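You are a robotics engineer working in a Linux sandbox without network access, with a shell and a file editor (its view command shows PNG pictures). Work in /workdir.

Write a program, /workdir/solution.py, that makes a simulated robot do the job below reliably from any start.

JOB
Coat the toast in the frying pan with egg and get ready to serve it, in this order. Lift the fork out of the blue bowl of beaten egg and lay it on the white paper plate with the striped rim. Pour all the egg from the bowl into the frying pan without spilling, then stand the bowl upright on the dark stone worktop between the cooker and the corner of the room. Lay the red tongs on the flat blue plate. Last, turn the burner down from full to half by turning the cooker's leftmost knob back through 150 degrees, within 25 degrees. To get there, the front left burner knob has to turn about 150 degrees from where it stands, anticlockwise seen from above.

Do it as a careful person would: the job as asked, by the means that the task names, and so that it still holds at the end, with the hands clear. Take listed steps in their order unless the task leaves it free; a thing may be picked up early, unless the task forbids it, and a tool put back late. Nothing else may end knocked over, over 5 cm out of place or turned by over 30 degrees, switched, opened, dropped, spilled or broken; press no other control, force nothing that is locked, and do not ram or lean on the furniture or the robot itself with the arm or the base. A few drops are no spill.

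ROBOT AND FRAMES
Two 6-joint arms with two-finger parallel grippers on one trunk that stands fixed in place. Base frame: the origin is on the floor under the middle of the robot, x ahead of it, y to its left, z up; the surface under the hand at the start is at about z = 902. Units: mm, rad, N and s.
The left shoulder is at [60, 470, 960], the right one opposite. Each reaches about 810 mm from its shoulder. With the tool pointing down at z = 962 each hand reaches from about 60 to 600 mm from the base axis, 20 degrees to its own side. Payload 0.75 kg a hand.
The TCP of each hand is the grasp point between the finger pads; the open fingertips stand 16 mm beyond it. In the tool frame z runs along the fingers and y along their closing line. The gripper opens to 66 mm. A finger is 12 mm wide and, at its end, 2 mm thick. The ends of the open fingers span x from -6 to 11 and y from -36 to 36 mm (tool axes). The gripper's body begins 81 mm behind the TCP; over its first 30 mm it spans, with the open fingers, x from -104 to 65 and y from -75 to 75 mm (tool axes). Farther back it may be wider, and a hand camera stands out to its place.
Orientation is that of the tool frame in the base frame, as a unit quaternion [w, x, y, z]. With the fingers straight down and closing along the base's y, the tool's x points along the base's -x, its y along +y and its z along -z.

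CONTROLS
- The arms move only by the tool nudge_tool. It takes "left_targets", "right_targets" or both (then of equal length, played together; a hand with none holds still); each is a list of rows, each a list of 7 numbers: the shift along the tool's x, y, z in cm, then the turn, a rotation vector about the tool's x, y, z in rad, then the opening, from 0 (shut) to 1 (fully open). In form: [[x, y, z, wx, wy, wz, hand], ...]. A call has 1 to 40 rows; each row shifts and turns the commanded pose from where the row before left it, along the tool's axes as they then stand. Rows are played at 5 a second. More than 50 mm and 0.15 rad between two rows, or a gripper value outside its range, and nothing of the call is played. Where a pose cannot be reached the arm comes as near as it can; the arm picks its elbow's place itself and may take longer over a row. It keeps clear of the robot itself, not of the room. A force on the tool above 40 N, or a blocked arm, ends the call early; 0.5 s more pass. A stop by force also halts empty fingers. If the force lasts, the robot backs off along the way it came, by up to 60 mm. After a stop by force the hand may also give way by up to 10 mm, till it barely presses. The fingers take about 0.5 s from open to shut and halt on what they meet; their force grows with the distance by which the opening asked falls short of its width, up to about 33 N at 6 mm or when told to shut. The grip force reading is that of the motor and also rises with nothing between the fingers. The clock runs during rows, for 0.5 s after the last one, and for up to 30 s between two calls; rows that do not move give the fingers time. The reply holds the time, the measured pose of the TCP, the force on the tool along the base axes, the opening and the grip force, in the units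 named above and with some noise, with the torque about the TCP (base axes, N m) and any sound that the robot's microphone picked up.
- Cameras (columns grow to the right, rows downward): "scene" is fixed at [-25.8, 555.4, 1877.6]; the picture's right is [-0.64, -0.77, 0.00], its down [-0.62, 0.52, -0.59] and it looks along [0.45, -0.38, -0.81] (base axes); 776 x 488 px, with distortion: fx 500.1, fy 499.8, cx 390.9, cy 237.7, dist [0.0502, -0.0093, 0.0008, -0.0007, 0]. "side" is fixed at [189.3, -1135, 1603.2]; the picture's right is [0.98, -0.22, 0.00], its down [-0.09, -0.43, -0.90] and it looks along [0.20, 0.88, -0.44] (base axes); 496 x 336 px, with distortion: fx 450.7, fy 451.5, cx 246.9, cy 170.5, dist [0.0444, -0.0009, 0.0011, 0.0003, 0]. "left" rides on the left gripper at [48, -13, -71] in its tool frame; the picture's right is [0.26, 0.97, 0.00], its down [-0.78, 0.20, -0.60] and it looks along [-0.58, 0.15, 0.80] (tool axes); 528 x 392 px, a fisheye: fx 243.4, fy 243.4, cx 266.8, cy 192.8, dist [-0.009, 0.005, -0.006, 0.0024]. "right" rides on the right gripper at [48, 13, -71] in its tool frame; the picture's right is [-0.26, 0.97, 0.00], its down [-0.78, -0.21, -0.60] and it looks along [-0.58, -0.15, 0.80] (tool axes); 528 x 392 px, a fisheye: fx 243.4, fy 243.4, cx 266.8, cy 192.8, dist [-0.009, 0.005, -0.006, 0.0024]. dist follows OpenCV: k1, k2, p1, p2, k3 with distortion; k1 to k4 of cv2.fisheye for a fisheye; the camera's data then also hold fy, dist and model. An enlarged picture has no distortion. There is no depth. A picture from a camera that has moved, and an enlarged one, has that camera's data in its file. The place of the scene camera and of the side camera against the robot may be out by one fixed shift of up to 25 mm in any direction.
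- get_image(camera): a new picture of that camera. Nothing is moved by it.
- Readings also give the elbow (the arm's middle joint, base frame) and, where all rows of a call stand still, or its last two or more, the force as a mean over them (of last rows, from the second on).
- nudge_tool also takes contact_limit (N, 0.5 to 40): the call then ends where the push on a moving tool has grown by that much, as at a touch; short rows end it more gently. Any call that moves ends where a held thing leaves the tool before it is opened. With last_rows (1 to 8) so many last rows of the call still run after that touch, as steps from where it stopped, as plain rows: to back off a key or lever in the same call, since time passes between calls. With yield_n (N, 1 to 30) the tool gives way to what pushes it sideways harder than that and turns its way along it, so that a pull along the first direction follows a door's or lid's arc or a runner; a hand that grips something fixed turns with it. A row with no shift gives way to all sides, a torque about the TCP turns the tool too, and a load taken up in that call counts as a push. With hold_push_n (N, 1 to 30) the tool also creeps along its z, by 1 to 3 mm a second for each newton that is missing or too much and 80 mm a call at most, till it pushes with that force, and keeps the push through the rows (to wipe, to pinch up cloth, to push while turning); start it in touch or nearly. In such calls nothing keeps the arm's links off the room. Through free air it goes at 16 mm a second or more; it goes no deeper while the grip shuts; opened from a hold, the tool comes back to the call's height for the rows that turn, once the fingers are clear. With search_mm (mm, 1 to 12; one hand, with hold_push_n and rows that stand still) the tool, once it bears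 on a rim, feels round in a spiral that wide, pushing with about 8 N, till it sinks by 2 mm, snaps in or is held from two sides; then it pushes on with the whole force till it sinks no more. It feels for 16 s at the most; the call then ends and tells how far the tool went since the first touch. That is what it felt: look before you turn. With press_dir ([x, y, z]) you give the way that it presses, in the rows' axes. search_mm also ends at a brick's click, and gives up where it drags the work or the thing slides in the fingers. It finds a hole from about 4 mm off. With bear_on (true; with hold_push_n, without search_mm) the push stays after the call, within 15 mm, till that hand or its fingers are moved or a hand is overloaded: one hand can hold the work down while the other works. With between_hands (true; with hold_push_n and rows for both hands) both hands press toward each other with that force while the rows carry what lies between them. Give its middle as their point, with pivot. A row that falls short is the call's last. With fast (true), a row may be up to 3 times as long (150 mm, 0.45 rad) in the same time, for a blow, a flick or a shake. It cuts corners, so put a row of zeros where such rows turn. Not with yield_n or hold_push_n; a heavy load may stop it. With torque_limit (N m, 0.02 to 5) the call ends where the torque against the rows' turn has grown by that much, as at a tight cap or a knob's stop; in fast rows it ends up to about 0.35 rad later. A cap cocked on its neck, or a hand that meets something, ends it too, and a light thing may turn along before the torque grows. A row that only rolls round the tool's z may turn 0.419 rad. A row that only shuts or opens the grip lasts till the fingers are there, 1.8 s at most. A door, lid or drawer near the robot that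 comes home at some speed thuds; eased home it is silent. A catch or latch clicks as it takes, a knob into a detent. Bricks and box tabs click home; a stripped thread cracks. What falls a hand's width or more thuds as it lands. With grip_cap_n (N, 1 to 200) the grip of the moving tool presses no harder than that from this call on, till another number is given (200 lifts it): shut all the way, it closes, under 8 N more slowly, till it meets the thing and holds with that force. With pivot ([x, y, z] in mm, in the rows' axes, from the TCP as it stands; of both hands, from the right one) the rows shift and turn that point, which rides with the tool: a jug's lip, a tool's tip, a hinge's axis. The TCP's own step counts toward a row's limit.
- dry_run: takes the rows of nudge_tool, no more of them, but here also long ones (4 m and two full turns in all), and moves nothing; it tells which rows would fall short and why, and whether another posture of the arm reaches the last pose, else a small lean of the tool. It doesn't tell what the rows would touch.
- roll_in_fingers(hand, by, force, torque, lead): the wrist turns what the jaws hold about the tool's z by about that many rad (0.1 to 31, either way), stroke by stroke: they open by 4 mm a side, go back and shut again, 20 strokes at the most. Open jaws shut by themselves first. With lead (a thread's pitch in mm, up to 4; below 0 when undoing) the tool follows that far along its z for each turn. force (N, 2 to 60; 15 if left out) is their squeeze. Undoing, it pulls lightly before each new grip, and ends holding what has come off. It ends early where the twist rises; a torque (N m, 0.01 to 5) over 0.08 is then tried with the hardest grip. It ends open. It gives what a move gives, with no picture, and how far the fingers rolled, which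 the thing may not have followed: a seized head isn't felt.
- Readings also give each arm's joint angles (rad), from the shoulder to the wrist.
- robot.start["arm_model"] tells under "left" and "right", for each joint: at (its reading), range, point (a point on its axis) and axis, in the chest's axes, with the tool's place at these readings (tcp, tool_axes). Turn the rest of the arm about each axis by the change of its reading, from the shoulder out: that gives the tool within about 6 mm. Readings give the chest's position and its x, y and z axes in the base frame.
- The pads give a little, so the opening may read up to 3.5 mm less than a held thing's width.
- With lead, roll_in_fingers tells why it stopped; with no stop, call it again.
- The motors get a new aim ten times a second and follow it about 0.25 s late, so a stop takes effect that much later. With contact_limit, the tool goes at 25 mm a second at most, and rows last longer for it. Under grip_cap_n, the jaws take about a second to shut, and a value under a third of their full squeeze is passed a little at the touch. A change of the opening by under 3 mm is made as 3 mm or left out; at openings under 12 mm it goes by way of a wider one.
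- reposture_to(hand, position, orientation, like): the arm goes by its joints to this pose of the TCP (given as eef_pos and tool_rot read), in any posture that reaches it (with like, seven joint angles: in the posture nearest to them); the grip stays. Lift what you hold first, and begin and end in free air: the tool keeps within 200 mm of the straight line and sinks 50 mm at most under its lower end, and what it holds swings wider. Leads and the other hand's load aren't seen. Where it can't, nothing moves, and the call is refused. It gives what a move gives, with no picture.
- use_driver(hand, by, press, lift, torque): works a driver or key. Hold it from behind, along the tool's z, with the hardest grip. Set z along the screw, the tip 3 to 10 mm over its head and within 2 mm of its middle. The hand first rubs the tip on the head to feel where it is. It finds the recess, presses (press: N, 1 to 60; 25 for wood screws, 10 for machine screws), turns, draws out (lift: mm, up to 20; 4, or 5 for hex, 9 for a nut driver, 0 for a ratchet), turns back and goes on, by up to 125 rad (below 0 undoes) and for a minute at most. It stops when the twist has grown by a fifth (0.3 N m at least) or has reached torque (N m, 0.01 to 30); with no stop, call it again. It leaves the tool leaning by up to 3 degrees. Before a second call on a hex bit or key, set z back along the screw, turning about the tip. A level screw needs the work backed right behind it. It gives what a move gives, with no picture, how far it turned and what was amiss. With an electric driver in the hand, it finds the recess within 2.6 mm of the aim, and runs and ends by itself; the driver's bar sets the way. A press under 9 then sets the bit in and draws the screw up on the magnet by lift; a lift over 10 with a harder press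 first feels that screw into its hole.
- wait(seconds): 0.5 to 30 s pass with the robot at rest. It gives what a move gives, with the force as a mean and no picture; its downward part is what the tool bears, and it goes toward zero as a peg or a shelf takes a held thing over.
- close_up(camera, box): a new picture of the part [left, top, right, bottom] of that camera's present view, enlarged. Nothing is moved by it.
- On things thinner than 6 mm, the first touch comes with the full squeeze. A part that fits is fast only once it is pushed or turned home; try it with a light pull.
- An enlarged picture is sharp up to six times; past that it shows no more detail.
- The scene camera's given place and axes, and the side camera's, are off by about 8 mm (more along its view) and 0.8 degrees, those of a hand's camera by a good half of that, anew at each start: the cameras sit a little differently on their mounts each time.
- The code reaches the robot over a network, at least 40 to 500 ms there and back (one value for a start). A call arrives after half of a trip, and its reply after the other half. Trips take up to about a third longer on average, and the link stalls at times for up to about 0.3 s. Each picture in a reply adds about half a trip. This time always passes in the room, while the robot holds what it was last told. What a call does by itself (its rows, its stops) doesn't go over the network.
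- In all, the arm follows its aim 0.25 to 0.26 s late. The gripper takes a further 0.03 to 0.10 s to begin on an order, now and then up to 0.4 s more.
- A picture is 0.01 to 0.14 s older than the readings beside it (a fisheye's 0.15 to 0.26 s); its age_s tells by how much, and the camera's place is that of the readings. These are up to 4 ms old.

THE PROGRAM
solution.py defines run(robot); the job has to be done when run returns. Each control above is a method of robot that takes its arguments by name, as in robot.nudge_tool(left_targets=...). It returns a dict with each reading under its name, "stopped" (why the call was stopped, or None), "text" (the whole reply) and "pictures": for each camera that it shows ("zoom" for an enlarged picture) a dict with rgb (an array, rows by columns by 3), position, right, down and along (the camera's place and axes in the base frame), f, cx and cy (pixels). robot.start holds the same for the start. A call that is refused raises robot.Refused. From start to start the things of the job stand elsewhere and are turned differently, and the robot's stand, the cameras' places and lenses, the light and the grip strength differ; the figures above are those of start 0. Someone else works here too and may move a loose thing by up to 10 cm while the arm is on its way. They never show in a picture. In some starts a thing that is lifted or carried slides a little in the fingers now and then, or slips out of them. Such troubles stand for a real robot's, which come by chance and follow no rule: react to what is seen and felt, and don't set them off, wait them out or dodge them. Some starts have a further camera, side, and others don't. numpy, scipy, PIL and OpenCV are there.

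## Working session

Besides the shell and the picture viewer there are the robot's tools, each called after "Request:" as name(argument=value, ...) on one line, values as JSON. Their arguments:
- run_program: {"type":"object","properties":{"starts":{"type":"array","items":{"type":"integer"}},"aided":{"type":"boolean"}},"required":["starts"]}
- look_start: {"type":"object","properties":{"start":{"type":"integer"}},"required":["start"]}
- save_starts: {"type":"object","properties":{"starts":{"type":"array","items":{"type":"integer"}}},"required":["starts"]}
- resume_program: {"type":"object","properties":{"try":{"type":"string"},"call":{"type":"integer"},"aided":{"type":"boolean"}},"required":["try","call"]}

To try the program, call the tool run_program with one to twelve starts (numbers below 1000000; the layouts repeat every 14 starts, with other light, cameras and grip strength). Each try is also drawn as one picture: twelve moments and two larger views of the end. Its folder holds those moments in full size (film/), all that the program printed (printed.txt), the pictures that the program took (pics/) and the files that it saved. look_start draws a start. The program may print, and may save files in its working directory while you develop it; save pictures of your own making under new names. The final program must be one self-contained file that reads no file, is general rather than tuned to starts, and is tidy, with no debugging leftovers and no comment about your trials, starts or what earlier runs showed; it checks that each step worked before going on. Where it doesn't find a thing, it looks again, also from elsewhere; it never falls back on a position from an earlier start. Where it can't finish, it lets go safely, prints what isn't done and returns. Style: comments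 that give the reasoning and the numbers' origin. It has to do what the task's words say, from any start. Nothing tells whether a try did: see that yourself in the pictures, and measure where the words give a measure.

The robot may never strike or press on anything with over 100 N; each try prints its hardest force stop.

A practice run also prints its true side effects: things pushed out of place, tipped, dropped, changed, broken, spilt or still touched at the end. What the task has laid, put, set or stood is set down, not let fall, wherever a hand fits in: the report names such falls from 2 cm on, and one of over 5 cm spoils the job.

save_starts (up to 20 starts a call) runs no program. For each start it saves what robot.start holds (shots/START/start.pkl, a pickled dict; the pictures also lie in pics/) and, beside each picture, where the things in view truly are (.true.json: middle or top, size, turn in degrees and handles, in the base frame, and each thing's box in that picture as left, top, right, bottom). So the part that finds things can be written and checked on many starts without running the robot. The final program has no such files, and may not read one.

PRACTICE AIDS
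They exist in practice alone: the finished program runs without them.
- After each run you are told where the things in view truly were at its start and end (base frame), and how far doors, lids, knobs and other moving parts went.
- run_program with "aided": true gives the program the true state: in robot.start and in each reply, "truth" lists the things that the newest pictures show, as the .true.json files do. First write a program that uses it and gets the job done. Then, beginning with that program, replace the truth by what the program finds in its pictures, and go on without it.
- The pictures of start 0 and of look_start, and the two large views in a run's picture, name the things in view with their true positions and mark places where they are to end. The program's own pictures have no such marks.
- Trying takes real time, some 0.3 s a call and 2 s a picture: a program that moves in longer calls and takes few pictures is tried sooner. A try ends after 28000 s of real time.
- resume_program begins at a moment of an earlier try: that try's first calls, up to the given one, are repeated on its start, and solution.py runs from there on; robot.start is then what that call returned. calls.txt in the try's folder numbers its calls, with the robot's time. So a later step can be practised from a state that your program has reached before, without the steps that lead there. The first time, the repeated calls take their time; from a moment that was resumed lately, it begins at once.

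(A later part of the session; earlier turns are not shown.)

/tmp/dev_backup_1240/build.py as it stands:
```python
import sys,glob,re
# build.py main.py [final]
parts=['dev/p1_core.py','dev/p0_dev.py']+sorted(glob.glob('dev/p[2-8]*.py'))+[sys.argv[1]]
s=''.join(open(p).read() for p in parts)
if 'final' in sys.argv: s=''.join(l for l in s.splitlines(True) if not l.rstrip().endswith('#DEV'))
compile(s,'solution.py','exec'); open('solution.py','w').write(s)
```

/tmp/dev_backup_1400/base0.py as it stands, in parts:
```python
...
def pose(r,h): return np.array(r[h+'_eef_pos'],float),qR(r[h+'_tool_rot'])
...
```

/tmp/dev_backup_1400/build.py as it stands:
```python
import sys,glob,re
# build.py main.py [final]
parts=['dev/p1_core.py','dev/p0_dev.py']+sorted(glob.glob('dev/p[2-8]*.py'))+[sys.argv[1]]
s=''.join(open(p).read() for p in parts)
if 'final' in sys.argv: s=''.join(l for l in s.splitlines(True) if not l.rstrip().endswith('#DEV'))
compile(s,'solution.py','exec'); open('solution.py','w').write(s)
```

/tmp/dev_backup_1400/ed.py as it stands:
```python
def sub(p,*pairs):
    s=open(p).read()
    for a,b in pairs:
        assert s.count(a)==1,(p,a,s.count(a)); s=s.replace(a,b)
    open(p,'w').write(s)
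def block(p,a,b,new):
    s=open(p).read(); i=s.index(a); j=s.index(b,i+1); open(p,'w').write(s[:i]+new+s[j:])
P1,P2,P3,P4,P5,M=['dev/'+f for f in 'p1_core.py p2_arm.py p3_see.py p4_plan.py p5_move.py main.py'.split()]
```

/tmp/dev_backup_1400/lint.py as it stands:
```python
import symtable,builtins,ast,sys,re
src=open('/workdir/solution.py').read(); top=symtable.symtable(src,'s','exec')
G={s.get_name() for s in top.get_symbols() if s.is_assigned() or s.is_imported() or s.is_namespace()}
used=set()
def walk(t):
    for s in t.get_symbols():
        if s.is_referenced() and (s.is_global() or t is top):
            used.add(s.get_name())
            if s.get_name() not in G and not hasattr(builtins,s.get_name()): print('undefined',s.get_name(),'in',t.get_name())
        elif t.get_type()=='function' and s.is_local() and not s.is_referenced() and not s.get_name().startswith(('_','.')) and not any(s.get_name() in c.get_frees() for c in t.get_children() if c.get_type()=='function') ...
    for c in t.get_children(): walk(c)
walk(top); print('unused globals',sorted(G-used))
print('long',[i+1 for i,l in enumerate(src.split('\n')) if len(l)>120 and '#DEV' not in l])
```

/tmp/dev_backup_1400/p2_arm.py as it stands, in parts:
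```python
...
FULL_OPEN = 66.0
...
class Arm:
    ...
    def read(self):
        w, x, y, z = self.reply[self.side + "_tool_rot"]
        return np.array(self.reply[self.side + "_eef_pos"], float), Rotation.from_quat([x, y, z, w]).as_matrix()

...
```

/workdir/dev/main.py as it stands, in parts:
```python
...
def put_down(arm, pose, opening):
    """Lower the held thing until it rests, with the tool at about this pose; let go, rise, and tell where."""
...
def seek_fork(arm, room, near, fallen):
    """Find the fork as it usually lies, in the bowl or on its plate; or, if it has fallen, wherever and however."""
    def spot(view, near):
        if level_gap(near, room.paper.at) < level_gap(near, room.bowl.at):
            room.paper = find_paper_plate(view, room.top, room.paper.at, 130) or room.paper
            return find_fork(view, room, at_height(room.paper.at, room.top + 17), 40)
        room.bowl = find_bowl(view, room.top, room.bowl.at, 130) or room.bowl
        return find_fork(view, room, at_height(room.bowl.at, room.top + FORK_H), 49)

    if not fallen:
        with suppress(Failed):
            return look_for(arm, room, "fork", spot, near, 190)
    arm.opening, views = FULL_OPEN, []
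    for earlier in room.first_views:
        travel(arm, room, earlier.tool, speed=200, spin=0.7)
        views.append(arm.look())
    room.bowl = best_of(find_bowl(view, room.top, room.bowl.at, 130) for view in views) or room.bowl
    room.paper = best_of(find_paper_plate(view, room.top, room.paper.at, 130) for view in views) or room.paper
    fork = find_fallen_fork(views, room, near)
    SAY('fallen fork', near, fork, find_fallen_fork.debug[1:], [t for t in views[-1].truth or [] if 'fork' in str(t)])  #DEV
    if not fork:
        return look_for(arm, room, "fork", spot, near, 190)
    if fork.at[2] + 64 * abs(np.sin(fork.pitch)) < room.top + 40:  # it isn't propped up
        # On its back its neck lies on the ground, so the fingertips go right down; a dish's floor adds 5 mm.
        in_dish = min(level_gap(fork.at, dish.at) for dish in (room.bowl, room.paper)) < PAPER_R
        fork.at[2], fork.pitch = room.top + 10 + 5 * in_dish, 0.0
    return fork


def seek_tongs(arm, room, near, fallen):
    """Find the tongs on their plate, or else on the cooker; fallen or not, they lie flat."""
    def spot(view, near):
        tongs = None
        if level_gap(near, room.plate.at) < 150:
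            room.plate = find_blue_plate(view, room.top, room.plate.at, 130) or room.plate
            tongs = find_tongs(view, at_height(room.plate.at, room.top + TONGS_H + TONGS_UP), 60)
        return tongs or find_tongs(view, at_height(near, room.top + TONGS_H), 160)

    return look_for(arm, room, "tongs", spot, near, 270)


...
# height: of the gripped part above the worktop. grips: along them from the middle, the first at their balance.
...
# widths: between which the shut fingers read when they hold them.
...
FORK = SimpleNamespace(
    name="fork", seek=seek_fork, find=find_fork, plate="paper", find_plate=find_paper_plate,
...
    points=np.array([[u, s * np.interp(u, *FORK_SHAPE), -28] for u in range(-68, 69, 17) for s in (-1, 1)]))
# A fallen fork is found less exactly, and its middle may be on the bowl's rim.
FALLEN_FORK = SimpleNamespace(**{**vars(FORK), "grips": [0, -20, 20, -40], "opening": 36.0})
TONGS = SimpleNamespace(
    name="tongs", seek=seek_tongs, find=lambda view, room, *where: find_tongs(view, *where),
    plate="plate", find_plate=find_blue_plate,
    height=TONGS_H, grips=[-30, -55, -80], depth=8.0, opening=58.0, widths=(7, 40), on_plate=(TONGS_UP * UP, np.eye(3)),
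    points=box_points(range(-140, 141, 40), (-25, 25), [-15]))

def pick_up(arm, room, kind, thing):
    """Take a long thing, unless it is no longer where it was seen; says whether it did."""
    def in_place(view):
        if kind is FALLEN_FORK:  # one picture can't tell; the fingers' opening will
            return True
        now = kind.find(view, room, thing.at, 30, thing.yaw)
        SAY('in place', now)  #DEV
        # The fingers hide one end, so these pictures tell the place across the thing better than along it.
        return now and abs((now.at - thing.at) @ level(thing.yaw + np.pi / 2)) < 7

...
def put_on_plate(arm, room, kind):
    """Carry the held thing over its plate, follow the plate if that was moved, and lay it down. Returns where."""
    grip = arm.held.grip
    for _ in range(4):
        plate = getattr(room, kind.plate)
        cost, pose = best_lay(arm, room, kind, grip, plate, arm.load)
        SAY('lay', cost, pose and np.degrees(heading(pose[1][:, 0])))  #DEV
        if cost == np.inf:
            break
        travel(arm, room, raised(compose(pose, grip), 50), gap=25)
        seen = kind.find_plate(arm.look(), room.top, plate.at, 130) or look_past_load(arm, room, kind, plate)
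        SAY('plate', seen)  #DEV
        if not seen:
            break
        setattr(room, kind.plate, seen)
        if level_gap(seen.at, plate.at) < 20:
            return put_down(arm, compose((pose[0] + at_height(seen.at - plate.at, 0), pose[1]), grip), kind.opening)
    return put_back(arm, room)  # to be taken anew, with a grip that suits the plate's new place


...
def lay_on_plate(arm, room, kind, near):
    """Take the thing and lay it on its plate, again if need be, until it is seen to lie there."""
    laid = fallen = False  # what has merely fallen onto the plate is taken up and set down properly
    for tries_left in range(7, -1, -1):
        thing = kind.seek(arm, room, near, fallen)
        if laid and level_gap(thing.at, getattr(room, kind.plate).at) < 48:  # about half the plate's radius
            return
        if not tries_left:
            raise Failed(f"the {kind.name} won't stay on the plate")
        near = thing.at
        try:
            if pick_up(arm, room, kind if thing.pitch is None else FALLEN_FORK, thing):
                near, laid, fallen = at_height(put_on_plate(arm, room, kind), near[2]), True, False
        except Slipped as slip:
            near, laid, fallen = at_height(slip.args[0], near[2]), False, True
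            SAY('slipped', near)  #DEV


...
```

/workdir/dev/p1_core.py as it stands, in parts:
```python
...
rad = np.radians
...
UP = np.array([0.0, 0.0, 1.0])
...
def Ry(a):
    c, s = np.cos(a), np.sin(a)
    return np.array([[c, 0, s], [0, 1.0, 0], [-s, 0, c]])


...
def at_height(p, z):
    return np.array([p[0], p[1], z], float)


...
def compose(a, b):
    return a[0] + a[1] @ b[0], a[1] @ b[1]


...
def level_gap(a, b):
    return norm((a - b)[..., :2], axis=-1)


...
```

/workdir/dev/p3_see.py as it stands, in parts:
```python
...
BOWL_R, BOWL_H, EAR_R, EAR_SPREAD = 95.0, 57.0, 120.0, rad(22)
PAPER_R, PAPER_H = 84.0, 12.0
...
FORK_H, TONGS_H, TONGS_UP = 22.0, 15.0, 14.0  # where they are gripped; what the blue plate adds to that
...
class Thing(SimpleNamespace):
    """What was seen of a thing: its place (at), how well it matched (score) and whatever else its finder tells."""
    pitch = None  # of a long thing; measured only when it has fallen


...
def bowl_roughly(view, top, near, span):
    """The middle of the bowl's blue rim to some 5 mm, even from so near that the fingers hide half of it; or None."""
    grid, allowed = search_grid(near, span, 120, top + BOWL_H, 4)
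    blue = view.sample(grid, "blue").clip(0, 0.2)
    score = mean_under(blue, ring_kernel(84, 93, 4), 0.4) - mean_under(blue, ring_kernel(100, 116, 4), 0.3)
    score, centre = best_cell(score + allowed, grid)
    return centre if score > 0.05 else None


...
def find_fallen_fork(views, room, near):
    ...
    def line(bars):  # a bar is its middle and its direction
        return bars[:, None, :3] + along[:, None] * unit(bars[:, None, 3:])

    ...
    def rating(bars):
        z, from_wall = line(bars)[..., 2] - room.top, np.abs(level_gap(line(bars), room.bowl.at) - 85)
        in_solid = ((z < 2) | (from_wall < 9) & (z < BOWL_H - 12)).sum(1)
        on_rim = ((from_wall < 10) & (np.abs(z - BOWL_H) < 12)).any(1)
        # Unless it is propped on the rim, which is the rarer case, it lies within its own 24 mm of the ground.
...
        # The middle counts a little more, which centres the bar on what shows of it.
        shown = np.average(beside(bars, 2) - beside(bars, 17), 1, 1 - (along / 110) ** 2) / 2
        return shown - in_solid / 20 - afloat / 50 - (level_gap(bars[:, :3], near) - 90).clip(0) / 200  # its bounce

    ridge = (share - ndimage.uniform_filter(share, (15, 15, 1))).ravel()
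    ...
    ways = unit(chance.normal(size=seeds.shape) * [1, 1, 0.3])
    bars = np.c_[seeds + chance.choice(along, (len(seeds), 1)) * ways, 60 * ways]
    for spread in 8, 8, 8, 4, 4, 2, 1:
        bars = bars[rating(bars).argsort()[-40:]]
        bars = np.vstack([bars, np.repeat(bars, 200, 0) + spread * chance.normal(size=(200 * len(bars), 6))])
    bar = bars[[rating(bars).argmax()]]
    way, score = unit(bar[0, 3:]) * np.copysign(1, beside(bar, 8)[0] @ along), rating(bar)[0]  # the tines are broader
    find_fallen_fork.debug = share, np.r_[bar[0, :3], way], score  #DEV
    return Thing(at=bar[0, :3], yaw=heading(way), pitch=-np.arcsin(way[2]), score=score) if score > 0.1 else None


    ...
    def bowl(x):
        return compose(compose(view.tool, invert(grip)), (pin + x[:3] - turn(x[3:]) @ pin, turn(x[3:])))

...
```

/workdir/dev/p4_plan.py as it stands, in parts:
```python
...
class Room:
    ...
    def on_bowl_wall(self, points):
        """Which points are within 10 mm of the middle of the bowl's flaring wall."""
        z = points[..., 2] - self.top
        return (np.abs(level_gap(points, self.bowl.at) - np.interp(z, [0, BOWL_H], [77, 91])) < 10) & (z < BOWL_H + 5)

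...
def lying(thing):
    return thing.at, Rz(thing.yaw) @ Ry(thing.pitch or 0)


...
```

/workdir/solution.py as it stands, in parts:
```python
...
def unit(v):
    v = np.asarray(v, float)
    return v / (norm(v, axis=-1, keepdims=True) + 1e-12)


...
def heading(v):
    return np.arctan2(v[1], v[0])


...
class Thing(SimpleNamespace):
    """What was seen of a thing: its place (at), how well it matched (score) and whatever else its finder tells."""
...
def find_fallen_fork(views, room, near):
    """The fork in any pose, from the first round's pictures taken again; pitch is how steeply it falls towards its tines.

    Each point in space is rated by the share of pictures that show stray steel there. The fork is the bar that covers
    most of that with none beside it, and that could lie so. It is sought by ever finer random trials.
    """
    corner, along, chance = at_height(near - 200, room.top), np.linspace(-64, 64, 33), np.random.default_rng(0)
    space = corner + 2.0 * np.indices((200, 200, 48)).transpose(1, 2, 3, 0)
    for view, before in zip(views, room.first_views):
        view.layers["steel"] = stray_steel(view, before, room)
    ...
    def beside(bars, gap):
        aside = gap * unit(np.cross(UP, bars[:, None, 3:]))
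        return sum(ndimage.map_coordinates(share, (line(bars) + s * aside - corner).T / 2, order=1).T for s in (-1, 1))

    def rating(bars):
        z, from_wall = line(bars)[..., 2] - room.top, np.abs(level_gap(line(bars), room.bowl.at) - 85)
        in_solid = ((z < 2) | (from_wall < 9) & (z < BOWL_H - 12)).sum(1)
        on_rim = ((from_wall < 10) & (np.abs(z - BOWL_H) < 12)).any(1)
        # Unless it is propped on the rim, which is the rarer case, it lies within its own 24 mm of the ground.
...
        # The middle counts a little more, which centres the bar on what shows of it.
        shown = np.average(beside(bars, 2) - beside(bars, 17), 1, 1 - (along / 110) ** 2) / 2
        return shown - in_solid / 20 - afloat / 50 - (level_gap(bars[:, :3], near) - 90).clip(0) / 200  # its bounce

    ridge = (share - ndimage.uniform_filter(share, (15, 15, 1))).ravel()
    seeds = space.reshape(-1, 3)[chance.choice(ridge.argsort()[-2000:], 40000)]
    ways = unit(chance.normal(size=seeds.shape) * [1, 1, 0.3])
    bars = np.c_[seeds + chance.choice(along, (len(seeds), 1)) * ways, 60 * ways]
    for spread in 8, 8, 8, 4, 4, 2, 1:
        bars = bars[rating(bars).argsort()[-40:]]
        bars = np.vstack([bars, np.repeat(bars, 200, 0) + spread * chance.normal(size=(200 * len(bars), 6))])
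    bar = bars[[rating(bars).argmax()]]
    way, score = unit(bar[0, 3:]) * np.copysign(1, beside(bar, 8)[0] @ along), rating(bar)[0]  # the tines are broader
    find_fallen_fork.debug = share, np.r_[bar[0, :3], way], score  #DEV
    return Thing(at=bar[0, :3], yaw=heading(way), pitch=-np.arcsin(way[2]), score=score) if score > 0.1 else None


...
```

Request:
run_program(starts=[20,24,30,35,36,37], aided=true)

```text
start 20: the program ran to its end; ended at 123 s after 77 calls; force stops 0; side effects: none; picture: runs/020_start20/film.png
truly, at the start (base frame, mm): salad fork middle [514.0, 267.0, 930.0], turned -6.0 degrees; paper plate middle [549.0, 593.0, 923.0], turned 30.0 degrees; plastic bowl middle [515.0, 266.0, 943.0], turned -16.0 degrees; frying pan middle [466.0, 25.0, 955.0], turned 155.0 degrees; corner worktop top [650.0, 410.0, 914.0], turned -90.0 degrees; tongs middle [415.0, -285.0, 929.0], turned -90.0 degrees; side plate middle [570.0, -270.0, 924.0], turned -90.0 degrees; front left burner knob middle [300.0, 52.0, 901.0], turned to 300.0 degrees (shut 0.0, open 300.0); rear right burner knob middle [300.0, -443.0, 901.0], turned to 0.0 degrees (shut 0.0, open 300.0); front right burner knob middle [300.0, -532.0, 901.0], turned to 0.0 degrees (shut 0.0, open 300.0); oven dial middle [289.0, -335.0, 899.0], turned to 0.0 degrees (shut 0.0, open 280.0); rear left burner knob middle [300.0, -37.0, 901.0], turned to 0.0 degrees (shut 0.0, open 300.0)
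truly, at the end (base frame, mm): salad fork middle [528.0, 593.0, 935.0], turned -1.0 degrees; paper plate middle [549.0, 593.0, 923.0], turned 30.0 degrees; plastic bowl middle [515.0, 266.0, 943.0], turned -16.0 degrees; frying pan middle [466.0, 25.0, 955.0], turned 155.0 degrees; corner worktop top [650.0, 410.0, 914.0], turned -90.0 degrees; tongs middle [415.0, -285.0, 929.0], turned -90.0 degrees; side plate middle [570.0, -270.0, 924.0], turned -90.0 degrees; front left burner knob middle [300.0, 52.0, 901.0], turned to 300.0 degrees (shut 0.0, open 300.0); butter pat middle [535.0, 564.0, 921.0]; right browning dial middle [581.0, 748.0, 957.0], turned to 100.0 degrees (shut 0.0, open 250.0); right cancel button middle [581.0, 781.0, 966.0], slid to -0.0 (shut 0.0, open 2.0); right toaster lever middle [651.0, 774.0, 1010.0], slid to -0.0 (shut 0.0, open 52.0); left browning dial middle [565.0, 832.0, 957.0], turned to 100.0 degrees (shut 0.0, open 250.0); steel carafe middle [326.0, 734.0, 980.0], turned -32.0 degrees; rear right burner knob middle [300.0, -443.0, 901.0], turned to 0.0 degrees (shut 0.0, open 300.0); front right burner knob middle [300.0, -532.0, 901.0], turned to 0.0 degrees (shut 0.0, open 300.0)
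truly, parts that move: front left burner knob turns from 0 (shut) to 300 (open) degrees: 300 at the start, 300 to 300 on the way, 300 at the end; rear right burner knob turns from 0 (shut) to 300 (open) degrees: 0 at the start, 0 to 0 on the way, 0 at the end; front right burner knob turns from 0 (shut) to 300 (open) degrees: 0 at the start, 0 to 0 on the way, 0 at the end; oven dial turns from 0 (shut) to 280 (open) degrees: 0 at the start, 0 to 0 on the way, 0 at the end; rear left burner knob turns from 0 (shut) to 300 (open) degrees: 0 at the start, 0 to 0 on the way, 0 at the end; coffee maker lid turns from 0 (shut) to 95 (open) degrees: -0 at the start, -0 to -0 on the way, -0 at the end; coffee maker switch slides from 0 (shut) to 16 (open) mm: 0 at the start, 0 to 0 on the way, 0 at the end; right browning dial turns from 0 (shut) to 250 (open) degrees: 100 at the start, 100 to 100 on the way, 100 at the end

start 24: the program ran to its end; ended at 129 s after 82 calls; force stops 0; side effects: none; picture: runs/020_start24/film.png
truly, at the start (base frame, mm): salad fork middle [514.0, 267.0, 930.0], turned -6.0 degrees; paper plate middle [480.0, 516.0, 923.0], turned 158.0 degrees; plastic bowl middle [515.0, 266.0, 943.0], turned -16.0 degrees; frying pan middle [466.0, 25.0, 955.0], turned 155.0 degrees; corner worktop top [650.0, 410.0, 914.0], turned -90.0 degrees; tongs middle [415.0, -285.0, 929.0], turned -90.0 degrees; side plate middle [554.0, -302.0, 924.0], turned 93.0 degrees; front left burner knob middle [300.0, 52.0, 901.0], turned to 300.0 degrees (shut 0.0, open 300.0); rear right burner knob middle [300.0, -443.0, 901.0], turned to 0.0 degrees (shut 0.0, open 300.0); front right burner knob middle [300.0, -532.0, 901.0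], turned to 0.0 degrees (shut 0.0, open 300.0); oven dial middle [289.0, -335.0, 899.0], turned to 0.0 degrees (shut 0.0, open 280.0); rear left burner knob middle [300.0, -37.0, 901.0], turned to 0.0 degrees (shut 0.0, open 300.0); buttered toast middle [539.0, -8.0, 926.0]
truly, at the end (base frame, mm): salad fork middle [493.0, 468.0, 928.0], turned -76.0 degrees; paper plate middle [479.0, 520.0, 923.0], turned 158.0 degrees; plastic bowl middle [515.0, 266.0, 943.0], turned -16.0 degrees; frying pan middle [466.0, 25.0, 955.0], turned 155.0 degrees; corner worktop top [650.0, 410.0, 914.0], turned -90.0 degrees; tongs middle [415.0, -285.0, 929.0], turned -90.0 degrees; side plate middle [554.0, -302.0, 924.0], turned 93.0 degrees; front left burner knob middle [300.0, 52.0, 901.0], turned to 300.0 degrees (shut 0.0, open 300.0); butter pat middle [511.0, 528.0, 921.0]; coffee maker switch middle [316.0, 688.0, 1126.0], slid to 0.0 (shut 0.0, open 16.0); steel carafe middle [326.0, 734.0, 980.0], turned -32.0 degrees; right browning dial middle [581.0, 748.0, 957.0], turned to 100.0 degrees (shut 0.0, open 250.0); coffee maker lid middle [314.0, 744.0, 1143.0], turned to -0.0 degrees (shut 0.0, open 95.0); rear right burner knob middle [300.0, -443.0, 901.0], turned to 0.0 degrees (shut 0.0, open 300.0); right cancel button middle [581.0, 781.0, 966.0], slid to -0.0 (shut 0.0, open 2.0); front right burner knob middle [300.0, -532.0, 901.0], turned to 0.0 degrees (shut 0.0, open 300.0)
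truly, parts that move: front left burner knob turns from 0 (shut) to 300 (open) degrees: 300 at the start, 300 to 300 on the way, 300 at the end; rear right burner knob turns from 0 (shut) to 300 (open) degrees: 0 at the start, 0 to 0 on the way, 0 at the end; front right burner knob turns from 0 (shut) to 300 (open) degrees: 0 at the start, 0 to 0 on the way, 0 at the end; oven dial turns from 0 (shut) to 280 (open) degrees: 0 at the start, 0 to 0 on the way, 0 at the end; rear left burner knob turns from 0 (shut) to 300 (open) degrees: 0 at the start, 0 to 0 on the way, 0 at the end; pan cabinet drawer slides from 0 (shut) to 392 (open) mm: 0 at the start, 0 to 0 on the way, 0 at the end; coffee maker switch slides from 0 (shut) to 16 (open) mm: 0 at the start, 0 to 0 on the way, 0 at the end; coffee maker lid turns from 0 (shut) to 95 (open) degrees: -0 at the start, -0 to -0 on the way, -0 at the end

start 30: the program ran to its end; ended at 125 s after 82 calls; force stops 0; side effects: none; picture: runs/020_start30/film.png
truly, at the start (base frame, mm): salad fork middle [514.0, 267.0, 930.0], turned -6.0 degrees; paper plate middle [459.0, 484.0, 923.0], turned -175.0 degrees; plastic bowl middle [515.0, 266.0, 943.0], turned -16.0 degrees; frying pan middle [466.0, 25.0, 955.0], turned 155.0 degrees; corner worktop top [650.0, 410.0, 914.0], turned -90.0 degrees; tongs middle [415.0, -285.0, 929.0], turned -90.0 degrees; side plate middle [581.0, -330.0, 924.0], turned -9.0 degrees; front left burner knob middle [300.0, 52.0, 901.0], turned to 300.0 degrees (shut 0.0, open 300.0); rear right burner knob middle [300.0, -443.0, 901.0], turned to 0.0 degrees (shut 0.0, open 300.0); front right burner knob middle [300.0, -532.0, 901.0], turned to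 0.0 degrees (shut 0.0, open 300.0); oven dial middle [289.0, -335.0, 899.0], turned to 0.0 degrees (shut 0.0, open 280.0); rear left burner knob middle [300.0, -37.0, 901.0], turned to 0.0 degrees (shut 0.0, open 300.0); buttered toast middle [539.0, -8.0, 926.0]
truly, at the end (base frame, mm): salad fork middle [505.0, 467.0, 928.0], turned -14.0 degrees; paper plate middle [457.0, 485.0, 923.0], turned -177.0 degrees; plastic bowl middle [515.0, 266.0, 943.0], turned -16.0 degrees; frying pan middle [466.0, 25.0, 955.0], turned 155.0 degrees; corner worktop top [650.0, 410.0, 914.0], turned -90.0 degrees; tongs middle [415.0, -285.0, 929.0], turned -90.0 degrees; side plate middle [581.0, -330.0, 924.0], turned -9.0 degrees; front left burner knob middle [300.0, 52.0, 901.0], turned to 300.0 degrees (shut 0.0, open 300.0); butter pat middle [482.0, 505.0, 921.0]; rear right burner knob middle [300.0, -443.0, 901.0], turned to 0.0 degrees (shut 0.0, open 300.0); front right burner knob middle [300.0, -532.0, 901.0], turned to 0.0 degrees (shut 0.0, open 300.0); oven dial middle [289.0, -335.0, 899.0], turned to 0.0 degrees (shut 0.0, open 280.0); right browning dial middle [581.0, 748.0, 957.0], turned to 100.0 degrees (shut 0.0, open 250.0); steel carafe middle [326.0, 734.0, 980.0], turned -32.0 degrees; coffee maker lid middle [314.0, 744.0, 1143.0], turned to -0.0 degrees (shut 0.0, open 95.0); coffee maker middle [306.0, 785.0, 1026.0], turned 10.0 degrees
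truly, parts that move: front left burner knob turns from 0 (shut) to 300 (open) degrees: 300 at the start, 300 to 300 on the way, 300 at the end; rear right burner knob turns from 0 (shut) to 300 (open) degrees: 0 at the start, 0 to 0 on the way, 0 at the end; front right burner knob turns from 0 (shut) to 300 (open) degrees: 0 at the start, 0 to 0 on the way, 0 at the end; oven dial turns from 0 (shut) to 280 (open) degrees: 0 at the start, 0 to 0 on the way, 0 at the end; rear left burner knob turns from 0 (shut) to 300 (open) degrees: 0 at the start, 0 to 0 on the way, 0 at the end; coffee maker lid turns from 0 (shut) to 95 (open) degrees: -0 at the start, -0 to -0 on the way, -0 at the end; coffee maker switch slides from 0 (shut) to 16 (open) mm: 0 at the start, 0 to 0 on the way, 0 at the end; right browning dial turns from 0 (shut) to 250 (open) degrees: 100 at the start, 100 to 100 on the way, 100 at the end

start 35: the program ran to its end; ended at 140 s after 78 calls; force stops 0; side effects: none; picture: runs/020_start35/film.png
truly, at the start (base frame, mm): salad fork middle [564.0, 267.0, 930.0], turned -6.0 degrees; paper plate middle [525.0, 502.0, 923.0], turned -70.0 degrees; plastic bowl middle [565.0, 266.0, 943.0], turned -16.0 degrees; frying pan middle [516.0, 25.0, 955.0], turned 155.0 degrees; corner worktop top [700.0, 410.0, 914.0], turned -90.0 degrees; tongs middle [465.0, -285.0, 929.0], turned -90.0 degrees; side plate middle [629.0, -314.0, 924.0], turned -103.0 degrees; front left burner knob middle [350.0, 52.0, 901.0], turned to 300.0 degrees (shut 0.0, open 300.0); rear right burner knob middle [350.0, -443.0, 901.0], turned to 0.0 degrees (shut 0.0, open 300.0); front right burner knob middle [350.0, -532.0, 901.0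], turned to 0.0 degrees (shut 0.0, open 300.0); oven dial middle [339.0, -335.0, 899.0], turned to 0.0 degrees (shut 0.0, open 280.0); rear left burner knob middle [350.0, -37.0, 901.0], turned to 0.0 degrees (shut 0.0, open 300.0)
truly, at the end (base frame, mm): salad fork middle [558.0, 533.0, 928.0], turned 45.0 degrees; paper plate middle [525.0, 502.0, 923.0], turned -70.0 degrees; plastic bowl middle [565.0, 266.0, 943.0], turned -16.0 degrees; frying pan middle [516.0, 25.0, 955.0], turned 155.0 degrees; corner worktop top [700.0, 410.0, 914.0], turned -90.0 degrees; tongs middle [465.0, -285.0, 929.0], turned -90.0 degrees; side plate middle [629.0, -314.0, 924.0], turned -103.0 degrees; front left burner knob middle [350.0, 52.0, 901.0], turned to 300.0 degrees (shut 0.0, open 300.0); butter pat middle [498.0, 521.0, 921.0]; right browning dial middle [631.0, 748.0, 957.0], turned to 100.0 degrees (shut 0.0, open 250.0); rear right burner knob middle [350.0, -443.0, 901.0], turned to 0.0 degrees (shut 0.0, open 300.0); front right burner knob middle [350.0, -532.0, 901.0], turned to 0.0 degrees (shut 0.0, open 300.0); steel carafe middle [376.0, 734.0, 980.0], turned -32.0 degrees; coffee maker lid middle [364.0, 744.0, 1143.0], turned to -0.0 degrees (shut 0.0, open 95.0); oven dial middle [339.0, -335.0, 899.0], turned to 0.0 degrees (shut 0.0, open 280.0); right toaster lever middle [701.0, 774.0, 1010.0], slid to -0.0 (shut 0.0, open 52.0)
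truly, parts that move: front left burner knob turns from 0 (shut) to 300 (open) degrees: 300 at the start, 300 to 300 on the way, 300 at the end; rear right burner knob turns from 0 (shut) to 300 (open) degrees: 0 at the start, 0 to 0 on the way, 0 at the end; front right burner knob turns from 0 (shut) to 300 (open) degrees: 0 at the start, 0 to 0 on the way, 0 at the end; oven dial turns from 0 (shut) to 280 (open) degrees: 0 at the start, 0 to 0 on the way, 0 at the end; rear left burner knob turns from 0 (shut) to 300 (open) degrees: 0 at the start, 0 to 0 on the way, 0 at the end; coffee maker lid turns from 0 (shut) to 95 (open) degrees: -0 at the start, -0 to -0 on the way, -0 at the end; right browning dial turns from 0 (shut) to 250 (open) degrees: 100 at the start, 100 to 100 on the way, 100 at the end; coffee maker switch slides from 0 (shut) to 16 (open) mm: 0 at the start, 0 to 0 on the way, 0 at the end

start 36: the program ran to its end; ended at 159 s after 86 calls; force stops 0; side effects: none; picture: runs/020_start36/film.png
truly, at the start (base frame, mm): salad fork middle [564.0, 317.0, 930.0], turned -6.0 degrees; paper plate middle [612.0, 586.0, 923.0], turned -14.0 degrees; plastic bowl middle [565.0, 316.0, 943.0], turned -16.0 degrees; frying pan middle [516.0, 75.0, 955.0], turned 155.0 degrees; corner worktop top [700.0, 460.0, 914.0], turned -90.0 degrees; tongs middle [465.0, -235.0, 929.0], turned -90.0 degrees; side plate middle [620.0, -220.0, 924.0], turned -90.0 degrees; front left burner knob middle [350.0, 102.0, 901.0], turned to 300.0 degrees (shut 0.0, open 300.0); front right burner knob middle [350.0, -482.0, 901.0], turned to 0.0 degrees (shut 0.0, open 300.0); rear right burner knob middle [350.0, -393.0, 901.0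], turned to 0.0 degrees (shut 0.0, open 300.0); oven dial middle [339.0, -285.0, 899.0], turned to 0.0 degrees (shut 0.0, open 280.0); rear left burner knob middle [350.0, 13.0, 901.0], turned to 0.0 degrees (shut 0.0, open 300.0); buttered toast middle [589.0, 42.0, 926.0]
truly, at the end (base frame, mm): salad fork middle [624.0, 586.0, 926.0], turned -28.0 degrees; paper plate middle [607.0, 595.0, 923.0], turned -5.0 degrees; plastic bowl middle [565.0, 316.0, 943.0], turned -16.0 degrees; frying pan middle [516.0, 75.0, 955.0], turned 155.0 degrees; corner worktop top [700.0, 460.0, 914.0], turned -90.0 degrees; tongs middle [465.0, -235.0, 929.0], turned -90.0 degrees; side plate middle [620.0, -220.0, 924.0], turned -90.0 degrees; front left burner knob middle [350.0, 102.0, 901.0], turned to 300.0 degrees (shut 0.0, open 300.0); butter pat middle [578.0, 576.0, 921.0]; right toaster lever middle [701.0, 824.0, 1010.0], slid to -0.0 (shut 0.0, open 52.0); front right burner knob middle [350.0, -482.0, 901.0], turned to 0.0 degrees (shut 0.0, open 300.0); rear right burner knob middle [350.0, -393.0, 901.0], turned to 0.0 degrees (shut 0.0, open 300.0); empty slotted block middle [840.0, 700.0, 1011.0], turned -82.0 degrees; coffee maker switch middle [366.0, 738.0, 1126.0], slid to 0.0 (shut 0.0, open 16.0); steel carafe middle [376.0, 784.0, 980.0], turned -32.0 degrees; coconut pouch middle [864.0, 504.0, 991.0], turned -83.0 degrees
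truly, parts that move: front left burner knob turns from 0 (shut) to 300 (open) degrees: 300 at the start, 300 to 300 on the way, 300 at the end; front right burner knob turns from 0 (shut) to 300 (open) degrees: 0 at the start, 0 to 0 on the way, 0 at the end; rear right burner knob turns from 0 (shut) to 300 (open) degrees: 0 at the start, 0 to 0 on the way, 0 at the end; oven dial turns from 0 (shut) to 280 (open) degrees: 0 at the start, 0 to 0 on the way, 0 at the end; rear left burner knob turns from 0 (shut) to 300 (open) degrees: 0 at the start, 0 to 0 on the way, 0 at the end; pan cabinet drawer slides from 0 (shut) to 392 (open) mm: 0 at the start, 0 to 0 on the way, 0 at the end; coffee maker switch slides from 0 (shut) to 16 (open) mm: 0 at the start, 0 to 0 on the way, 0 at the end; coffee maker lid turns from 0 (shut) to 95 (open) degrees: -0 at the start, -0 to -0 on the way, -0 at the end

start 37: the program ran to its end; ended at 186 s after 102 calls; force stops 0; side effects: fork was dropped, not set down; salad fork was let fall 7 cm into its place; picture: runs/020_start37/film.png
truly, at the start (base frame, mm): salad fork middle [564.0, 267.0, 930.0], turned -6.0 degrees; paper plate middle [603.0, 486.0, 923.0], turned -175.0 degrees; plastic bowl middle [565.0, 266.0, 943.0], turned -16.0 degrees; frying pan middle [516.0, 25.0, 955.0], turned 155.0 degrees; corner worktop top [700.0, 410.0, 914.0], turned -90.0 degrees; tongs middle [465.0, -285.0, 929.0], turned -90.0 degrees; side plate middle [620.0, -326.0, 924.0], turned -104.0 degrees; front left burner knob middle [350.0, 52.0, 901.0], turned to 300.0 degrees (shut 0.0, open 300.0); rear right burner knob middle [350.0, -443.0, 901.0], turned to 0.0 degrees (shut 0.0, open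 300.0); front right burner knob middle [350.0, -532.0, 901.0], turned to 0.0 degrees (shut 0.0, open 300.0); oven dial middle [339.0, -335.0, 899.0], turned to 0.0 degrees (shut 0.0, open 280.0); rear left burner knob middle [350.0, -37.0, 901.0], turned to 0.0 degrees (shut 0.0, open 300.0)
truly, at the end (base frame, mm): salad fork middle [549.0, 277.0, 926.0], turned 59.0 degrees; paper plate middle [603.0, 486.0, 923.0], turned -175.0 degrees; plastic bowl middle [557.0, 269.0, 943.0], turned -18.0 degrees; frying pan middle [516.0, 25.0, 955.0], turned 155.0 degrees; corner worktop top [700.0, 410.0, 914.0], turned -90.0 degrees; tongs middle [465.0, -285.0, 929.0], turned -90.0 degrees; side plate middle [620.0, -326.0, 924.0], turned -104.0 degrees; front left burner knob middle [350.0, 52.0, 901.0], turned to 300.0 degrees (shut 0.0, open 300.0); oven dial middle [339.0, -335.0, 899.0], turned to 0.0 degrees (shut 0.0, open 280.0); rear right burner knob middle [350.0, -443.0, 901.0], turned to 0.0 degrees (shut 0.0, open 300.0); front right burner knob middle [350.0, -532.0, 901.0], turned to 0.0 degrees (shut 0.0, open 300.0); coffee maker switch middle [366.0, 688.0, 1126.0], slid to 0.0 (shut 0.0, open 16.0); coffee maker lid middle [364.0, 744.0, 1143.0], turned to -0.0 degrees (shut 0.0, open 95.0); steel carafe middle [376.0, 734.0, 980.0], turned -32.0 degrees; butter pat middle [628.0, 507.0, 921.0]; rear left burner knob middle [350.0, -37.0, 901.0], turned to 0.0 degrees (shut 0.0, open 300.0)
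truly, parts that move: front left burner knob turns from 0 (shut) to 300 (open) degrees: 300 at the start, 300 to 300 on the way, 300 at the end; rear right burner knob turns from 0 (shut) to 300 (open) degrees: 0 at the start, 0 to 0 on the way, 0 at the end; front right burner knob turns from 0 (shut) to 300 (open) degrees: 0 at the start, 0 to 0 on the way, 0 at the end; oven dial turns from 0 (shut) to 280 (open) degrees: 0 at the start, 0 to 0 on the way, 0 at the end; rear left burner knob turns from 0 (shut) to 300 (open) degrees: 0 at the start, 0 to 0 on the way, 0 at the end; coffee maker lid turns from 0 (shut) to 95 (open) degrees: -0 at the start, -0 to -0 on the way, -0 at the end; right browning dial turns from 0 (shut) to 250 (open) degrees: 100 at the start, 100 to 100 on the way, 100 at the end; coffee maker switch slides from 0 (shut) to 16 (open) mm: 0 at the start, 0 to 0 on the way, 0 at the end
Stopped while laying the fork on the paper plate: the fork or the plate is out of reach.
Not done: laying the fork on the paper plate; pouring the egg into the pan; standing the bowl on the worktop; laying the tongs on the blue plate; turning the burner down
```

```bash
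cd /workdir && cat > /tmp/e.py <<'EOF'
exec(open('dev/ed.py').read())
sub(P3,("    pitch = None  # of a long thing; measured only when it has fallen\n","    pitch, kind = 0.0, None  # a fallen fork may lie aslant, and is handled in a way of its own\n"),
("""        z, from_wall = line(bars)[..., 2] - room.top, np.abs(level_gap(line(bars), room.bowl.at) - 85)
        in_solid = ((z < 2) | (from_wall < 9) & (z < BOWL_H - 12)).sum(1)
        on_rim = ((from_wall < 10) & (np.abs(z - BOWL_H) < 12)).any(1)
""","""        z, on_wall = line(bars)[..., 2] - room.top, room.on_bowl_wall(line(bars))
        in_solid, on_rim = ((z < 2) | on_wall & (z < BOWL_H - 12)).sum(1), (on_wall & (z > BOWL_H - 12)).any(1)
"""),
("        return shown - in_solid / 20 - afloat / 50 - (level_gap(bars[:, :3], near) - 90).clip(0) / 200  # its bounce\n",
 "        too_far = (level_gap(bars[:, :3], near) - 90).clip(0)  # for a bounce\n        return shown - in_solid / 20 - afloat / 50 - too_far / 200\n"),("if score > 0.1 else","if score > 0.05 else"))
sub(P4,("Ry(thing.pitch or 0)","Ry(thing.pitch)"),("(z < BOWL_H + 5)","(z < BOWL_H + 10)"))
block(M,"    if fork.at[2] + 64 * abs(","def seek_tongs","""    fork.kind = FALLEN_FORK
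    if fork.at[2] + 64 * abs(np.sin(fork.pitch)) < room.top + 40:  # it isn't propped up
        # On its back its neck lies on the ground, so the fingertips go right down; a dish's floor adds 5 mm.
        in_dish = min(level_gap(fork.at, dish.at) for dish in (room.bowl, room.paper)) < PAPER_R
        fork.at[2], fork.pitch = room.top + 10 + 5 * in_dish, 0.0
        if level_gap(fork.at, room.bowl.at) < 50:
            fork.at, fork.kind = at_height(room.bowl.at, fork.at[2]), SUNK_FORK
    return fork


""")
block(M,"# A fallen fork is found less exactly","TONGS = Simple","""# A fallen fork's middle may be on the bowl's rim, and its ends can't be told apart, so it is laid with no offset.
FALLEN_FORK = SimpleNamespace(**{**vars(FORK), "find": None, "grips": [0, -20, 20, -40], "opening": 36.0,
                                 "on_plate": (6 * UP, np.eye(3))})
# Little may show of one that is sunk in the egg, but it only fits within 30 mm of the bowl's middle.
SUNK_FORK = SimpleNamespace(**{**vars(FALLEN_FORK), "grips": [0], "opening": FULL_OPEN})
""")
sub(M,("        if kind is FALLEN_FORK:  # one picture can't tell; the fingers' opening will\n","        if not kind.find:  # one picture can't tell; the fingers' opening will\n"),
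("""            if pick_up(arm, room, kind if thing.pitch is None else FALLEN_FORK, thing):
                near, laid, fallen = at_height(put_on_plate(arm, room, kind), near[2]), True, False
""","""            if pick_up(arm, room, thing.kind or kind, thing):
                near, laid, fallen = at_height(put_on_plate(arm, room, thing.kind or kind), near[2]), True, False
"""),
("            return put_down(arm, compose((pose[0] + at_height(seen.at - plate.at, 0), pose[1]), grip), kind.opening)",
 "            pose = compose((pose[0] + at_height(seen.at - plate.at, 0), pose[1]), grip)\n            return put_down(arm, pose, kind.release)"),
("# depth: from the TCP down to the gripped part. opening: 9 mm a side more than their width there.","# depth: from the TCP down to the gripped part. opening and release: 9 mm a side more than their width there."),
("    height=FORK_H, grips=[0], depth=5.0, opening=30.0, widths=(1, 24), on_plate=(np.array([-17.0, 0, 6]), Ry(rad(4))),\n","    height=FORK_H, grips=[0], depth=5.0, opening=30.0, release=30.0, widths=(1, 24),\n    on_plate=(np.array([-17.0, 0, 6]), Ry(rad(4))),\n"),
("    height=TONGS_H, grips=[-30, -55, -80], depth=8.0, opening=58.0, widths=(7, 40), on_plate=(TONGS_UP * UP, np.eye(3)),\n    points","    height=TONGS_H, grips=[-30, -55, -80], depth=8.0, opening=58.0, release=58.0, widths=(7, 40),\n    on_plate=(TONGS_UP * UP, np.eye(3)), points"))
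EOF
python3 /tmp/e.py; python3 dev/build.py dev/main.py; python3 dev/lint.py | tail -1; (python3 /tmp/t7.py 018; python3 /tmp/t7.py 020) > /tmp/o1 & python3 /tmp/t7.py 019; wait; cat /tmp/o1;  sed -n '/DROP/,$p' runs/020_start37/trace.txt | grep -E "DROP|fallen|TAKE|> fork|slipped|lay |force" | sed -E "s/\(\(\[[^]]*\]\), [0-9.-]*\)//; s/'foot.*//; s/'size[^]]*\]//; s/'name[^,]*,//; s/\[\([0-9.-]+, \(\[.*//; s/stopped in row.*/STOP/" | cut -c1-200 | head -16
```

```text
long [805]
019_start16 score 0.42 off [-5.1 -0.2  5.4] dyaw -5 pitch -12 tilt 1 z 928.0 r 165 11.9s
019_start20 score 0.56 off [8.1 0.  6.9] dyaw 4 pitch 7 tilt 0 z 930.0 r 4 15.4s
019_start24 score 0.44 off [-12.3   0.1   3.3] dyaw -176 pitch -28 tilt 28 z 961.0 r 62 11.2s
019_start30 score 0.26 off [-7.9 -8.  -7.3] dyaw 177 pitch 0 tilt 0 z 926.0 r 159 13.4s
019_start31 score 0.64 off [-8.3 -0.1 -0.8] dyaw 3 pitch -2 tilt 0 z 926.0 r 166 11.1s
019_start32 score 0.75 off [-7.1  1.1 -5. ] dyaw 2 pitch 1 tilt 169 z 922.0 r 141 16.1s
019_start33 score 0.67 off [-8.5 -1.4 -2.5] dyaw 177 pitch 0 tilt 0 z 926.0 r 159 9.0s
019_start34 score 0.10 off [16.8 25.6  9.1] dyaw 146 pitch 3 tilt 87 z 928.0 r 17 11.6s
018_start15 score 0.63 off [-13.1  -0.6   2.3] dyaw 0 pitch 2 tilt 0 z 926.0 r 160 15.1s
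018_start16 score 0.57 off [-31.5   2.    2.1] dyaw -9 pitch -13 tilt 33 z 931.0 r 174 11.3s
018_start20 score 0.16 off [10.1 24.7 18. ] dyaw -31 pitch 5 tilt 169 z 926.0 r 24 13.2s
018_start21 score 0.50 off [-67.4  -1.7  16.5] dyaw 35 pitch 66 tilt 25 z 958.0 r 51 14.4s
018_start24 score 0.50 off [-8.5 -1.7  0.6] dyaw 179 pitch 37 tilt 26 z 954.0 r 112 11.3s
018_start26 score 0.55 off [-6.5 -0.5  1.2] dyaw -177 pitch 6 tilt 0 z 926.0 r 151 9.6s
018_start27 score 0.79 off [-6.3 -1.4 -3.5] dyaw 3 pitch 1 tilt 169 z 922.0 r 179 14.3s
018_start29 score 0.58 off [ 8.7 -0.8  3.5] dyaw 3 pitch 10 tilt 0 z 930.0 r 7 14.0s
020_start20 score 0.57 off [9.4 1.  6.4] dyaw 3 pitch 6 tilt 0 z 930.0 r 8 12.5s
020_start24 score 0.53 off [-9.5 -2.3  4.2] dyaw 177 pitch 38 tilt 25 z 953.0 r 114 11.7s
020_start30 score 0.63 off [-7.1 -0.2  2.4] dyaw -176 pitch 35 tilt 26 z 954.0 r 112 11.4s
020_start35 score 0.58 off [ 2.8 -0.4  6.6] dyaw -179 pitch -6 tilt 0 z 930.0 r 10 10.6s
020_start36 score 0.63 off [-11.   -3.3  -7. ] dyaw 173 pitch -0 tilt 131 z 923.0 r 189 9.0s
020_start37 score 0.20 off [ 5.6  5.7 12.5] dyaw -11 pitch 5 tilt 169 z 926.0 r 23 10.1s
  > DROP 0.25 [ 567.6  325.5 1030.7]
  > slipped [567.3 325.6 937. ]
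  > fallen fork [567.3 325.6 937. ] (([549.4, 303.6, 924.7]), yaw=0.429, pitch=-0.111, score=0.229)  [{ 'centre': [550.0, 282.0, 926.0], , 'yaw': 50.0, 'tilt': 169, 
  > TAKE FAILED
  > fallen fork [549.4 303.6 930. ] (([622.3, 199.4, 972. ]), yaw=0.056, pitch=0.664, score=0.377)  [{ 'centre': [549.0, 277.0, 926.0], , 'yaw': 59.0, 'tilt': 169, 
```

```bash
cd /workdir && cat > /tmp/e.py <<'EOF'
exec(open('dev/ed.py').read())
sub(P3,("""        # Unless it is propped on the rim, which is the rarer case, it lies within its own 24 mm of the ground.
        afloat = (z.min(1) - 20).clip(0) + np.where(on_rim, 5, (z.max(1) - 30).clip(0))
""","""        # It lies within its own 24 mm of the ground or, more rarely, juts up to 30 mm over the rim that props it.
        afloat = (z.min(1) - 20).clip(0) + (z.max(1) - 30 - BOWL_H * on_rim).clip(0) + 5 * on_rim
"""),
("""    return Thing(at=bar[0, :3], yaw=heading(way), pitch=-np.arcsin(way[2]), score=score) if score > 0.05 else None
""","""    return Thing(at=bar[0, :3], yaw=heading(way), pitch=-np.arcsin(way[2]), score=score) if score > 0.05 else None
"""),
("""    bar = bars[[rating(bars).argmax()]]
    way, score = unit(bar[0, 3:]) * np.copysign(1, beside(bar, 8)[0] @ along), rating(bar)[0]  # the tines are broader
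    find_fallen_fork.debug = share, np.r_[bar[0, :3], way], score  #DEV
    return Thing(at=bar[0, :3], yaw=heading(way), pitch=-np.arcsin(way[2]), score=score) if score > 0.05 else None
""","""    score, (at, way) = rating(bars).max(), np.split(bars[rating(bars).argmax()], 2)
    find_fallen_fork.debug = share, np.r_[at, way], score  #DEV
    return Thing(at=at, yaw=heading(way), pitch=-np.arcsin(unit(way)[2]), score=score) if score > 0.05 else None
"""),("pitch is how steeply it falls towards its tines.","yaw and pitch point to either of its ends."))
sub(M,('"grips": [0, -20, 20, -40]','"grips": [0, -20, 20, -35, 35]'))
EOF
python3 /tmp/e.py; python3 dev/build.py dev/main.py; awk 'length>120 && !/#DEV/ {print FILENAME": "$0}' solution.py; python3 /tmp/t7.py 018 > /tmp/o1 & python3 /tmp/t7.py 020; wait; cat /tmp/o1
```

```text
020_start20 score 0.57 off [9.4 1.  6.4] dyaw -177 pitch -6 tilt 0 z 930.0 r 8 16.7s
020_start24 score 0.53 off [-9.4 -1.9  3.8] dyaw -3 pitch -38 tilt 25 z 953.0 r 114 9.9s
020_start30 score 0.63 off [-6.7 -0.5  2.9] dyaw -176 pitch 36 tilt 26 z 954.0 r 112 13.5s
020_start35 score 0.58 off [ 2.8 -0.4  6.6] dyaw -179 pitch -6 tilt 0 z 930.0 r 10 13.0s
020_start36 score 0.63 off [-11.   -3.3  -7. ] dyaw -7 pitch 0 tilt 131 z 923.0 r 189 12.9s
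020_start37 score 0.20 off [ 5.6  5.7 12.5] dyaw 169 pitch -5 tilt 169 z 926.0 r 23 10.1s
018_start15 score 0.63 off [-13.1  -0.6   2.3] dyaw 0 pitch 2 tilt 0 z 926.0 r 160 16.7s
018_start16 score 0.57 off [-31.5   2.    2.1] dyaw 171 pitch 13 tilt 33 z 931.0 r 174 10.8s
018_start20 score 0.16 off [10.1 24.7 18. ] dyaw -31 pitch 5 tilt 169 z 926.0 r 24 10.2s
018_start21 score 0.46 off [-11.8  -1.9   2.9] dyaw -177 pitch -25 tilt 25 z 958.0 r 51 9.8s
018_start24 score 0.50 off [-6.7 -2.   1.5] dyaw -2 pitch -38 tilt 26 z 954.0 r 112 12.0s
018_start26 score 0.55 off [-6.5 -0.5  1.2] dyaw 3 pitch -6 tilt 0 z 926.0 r 151 10.1s
018_start27 score 0.79 off [-6.3 -1.4 -3.5] dyaw -177 pitch -1 tilt 169 z 922.0 r 179 10.4s
018_start29 score 0.58 off [ 8.7 -0.8  3.5] dyaw -177 pitch -10 tilt 0 z 930.0 r 7 12.1s
```

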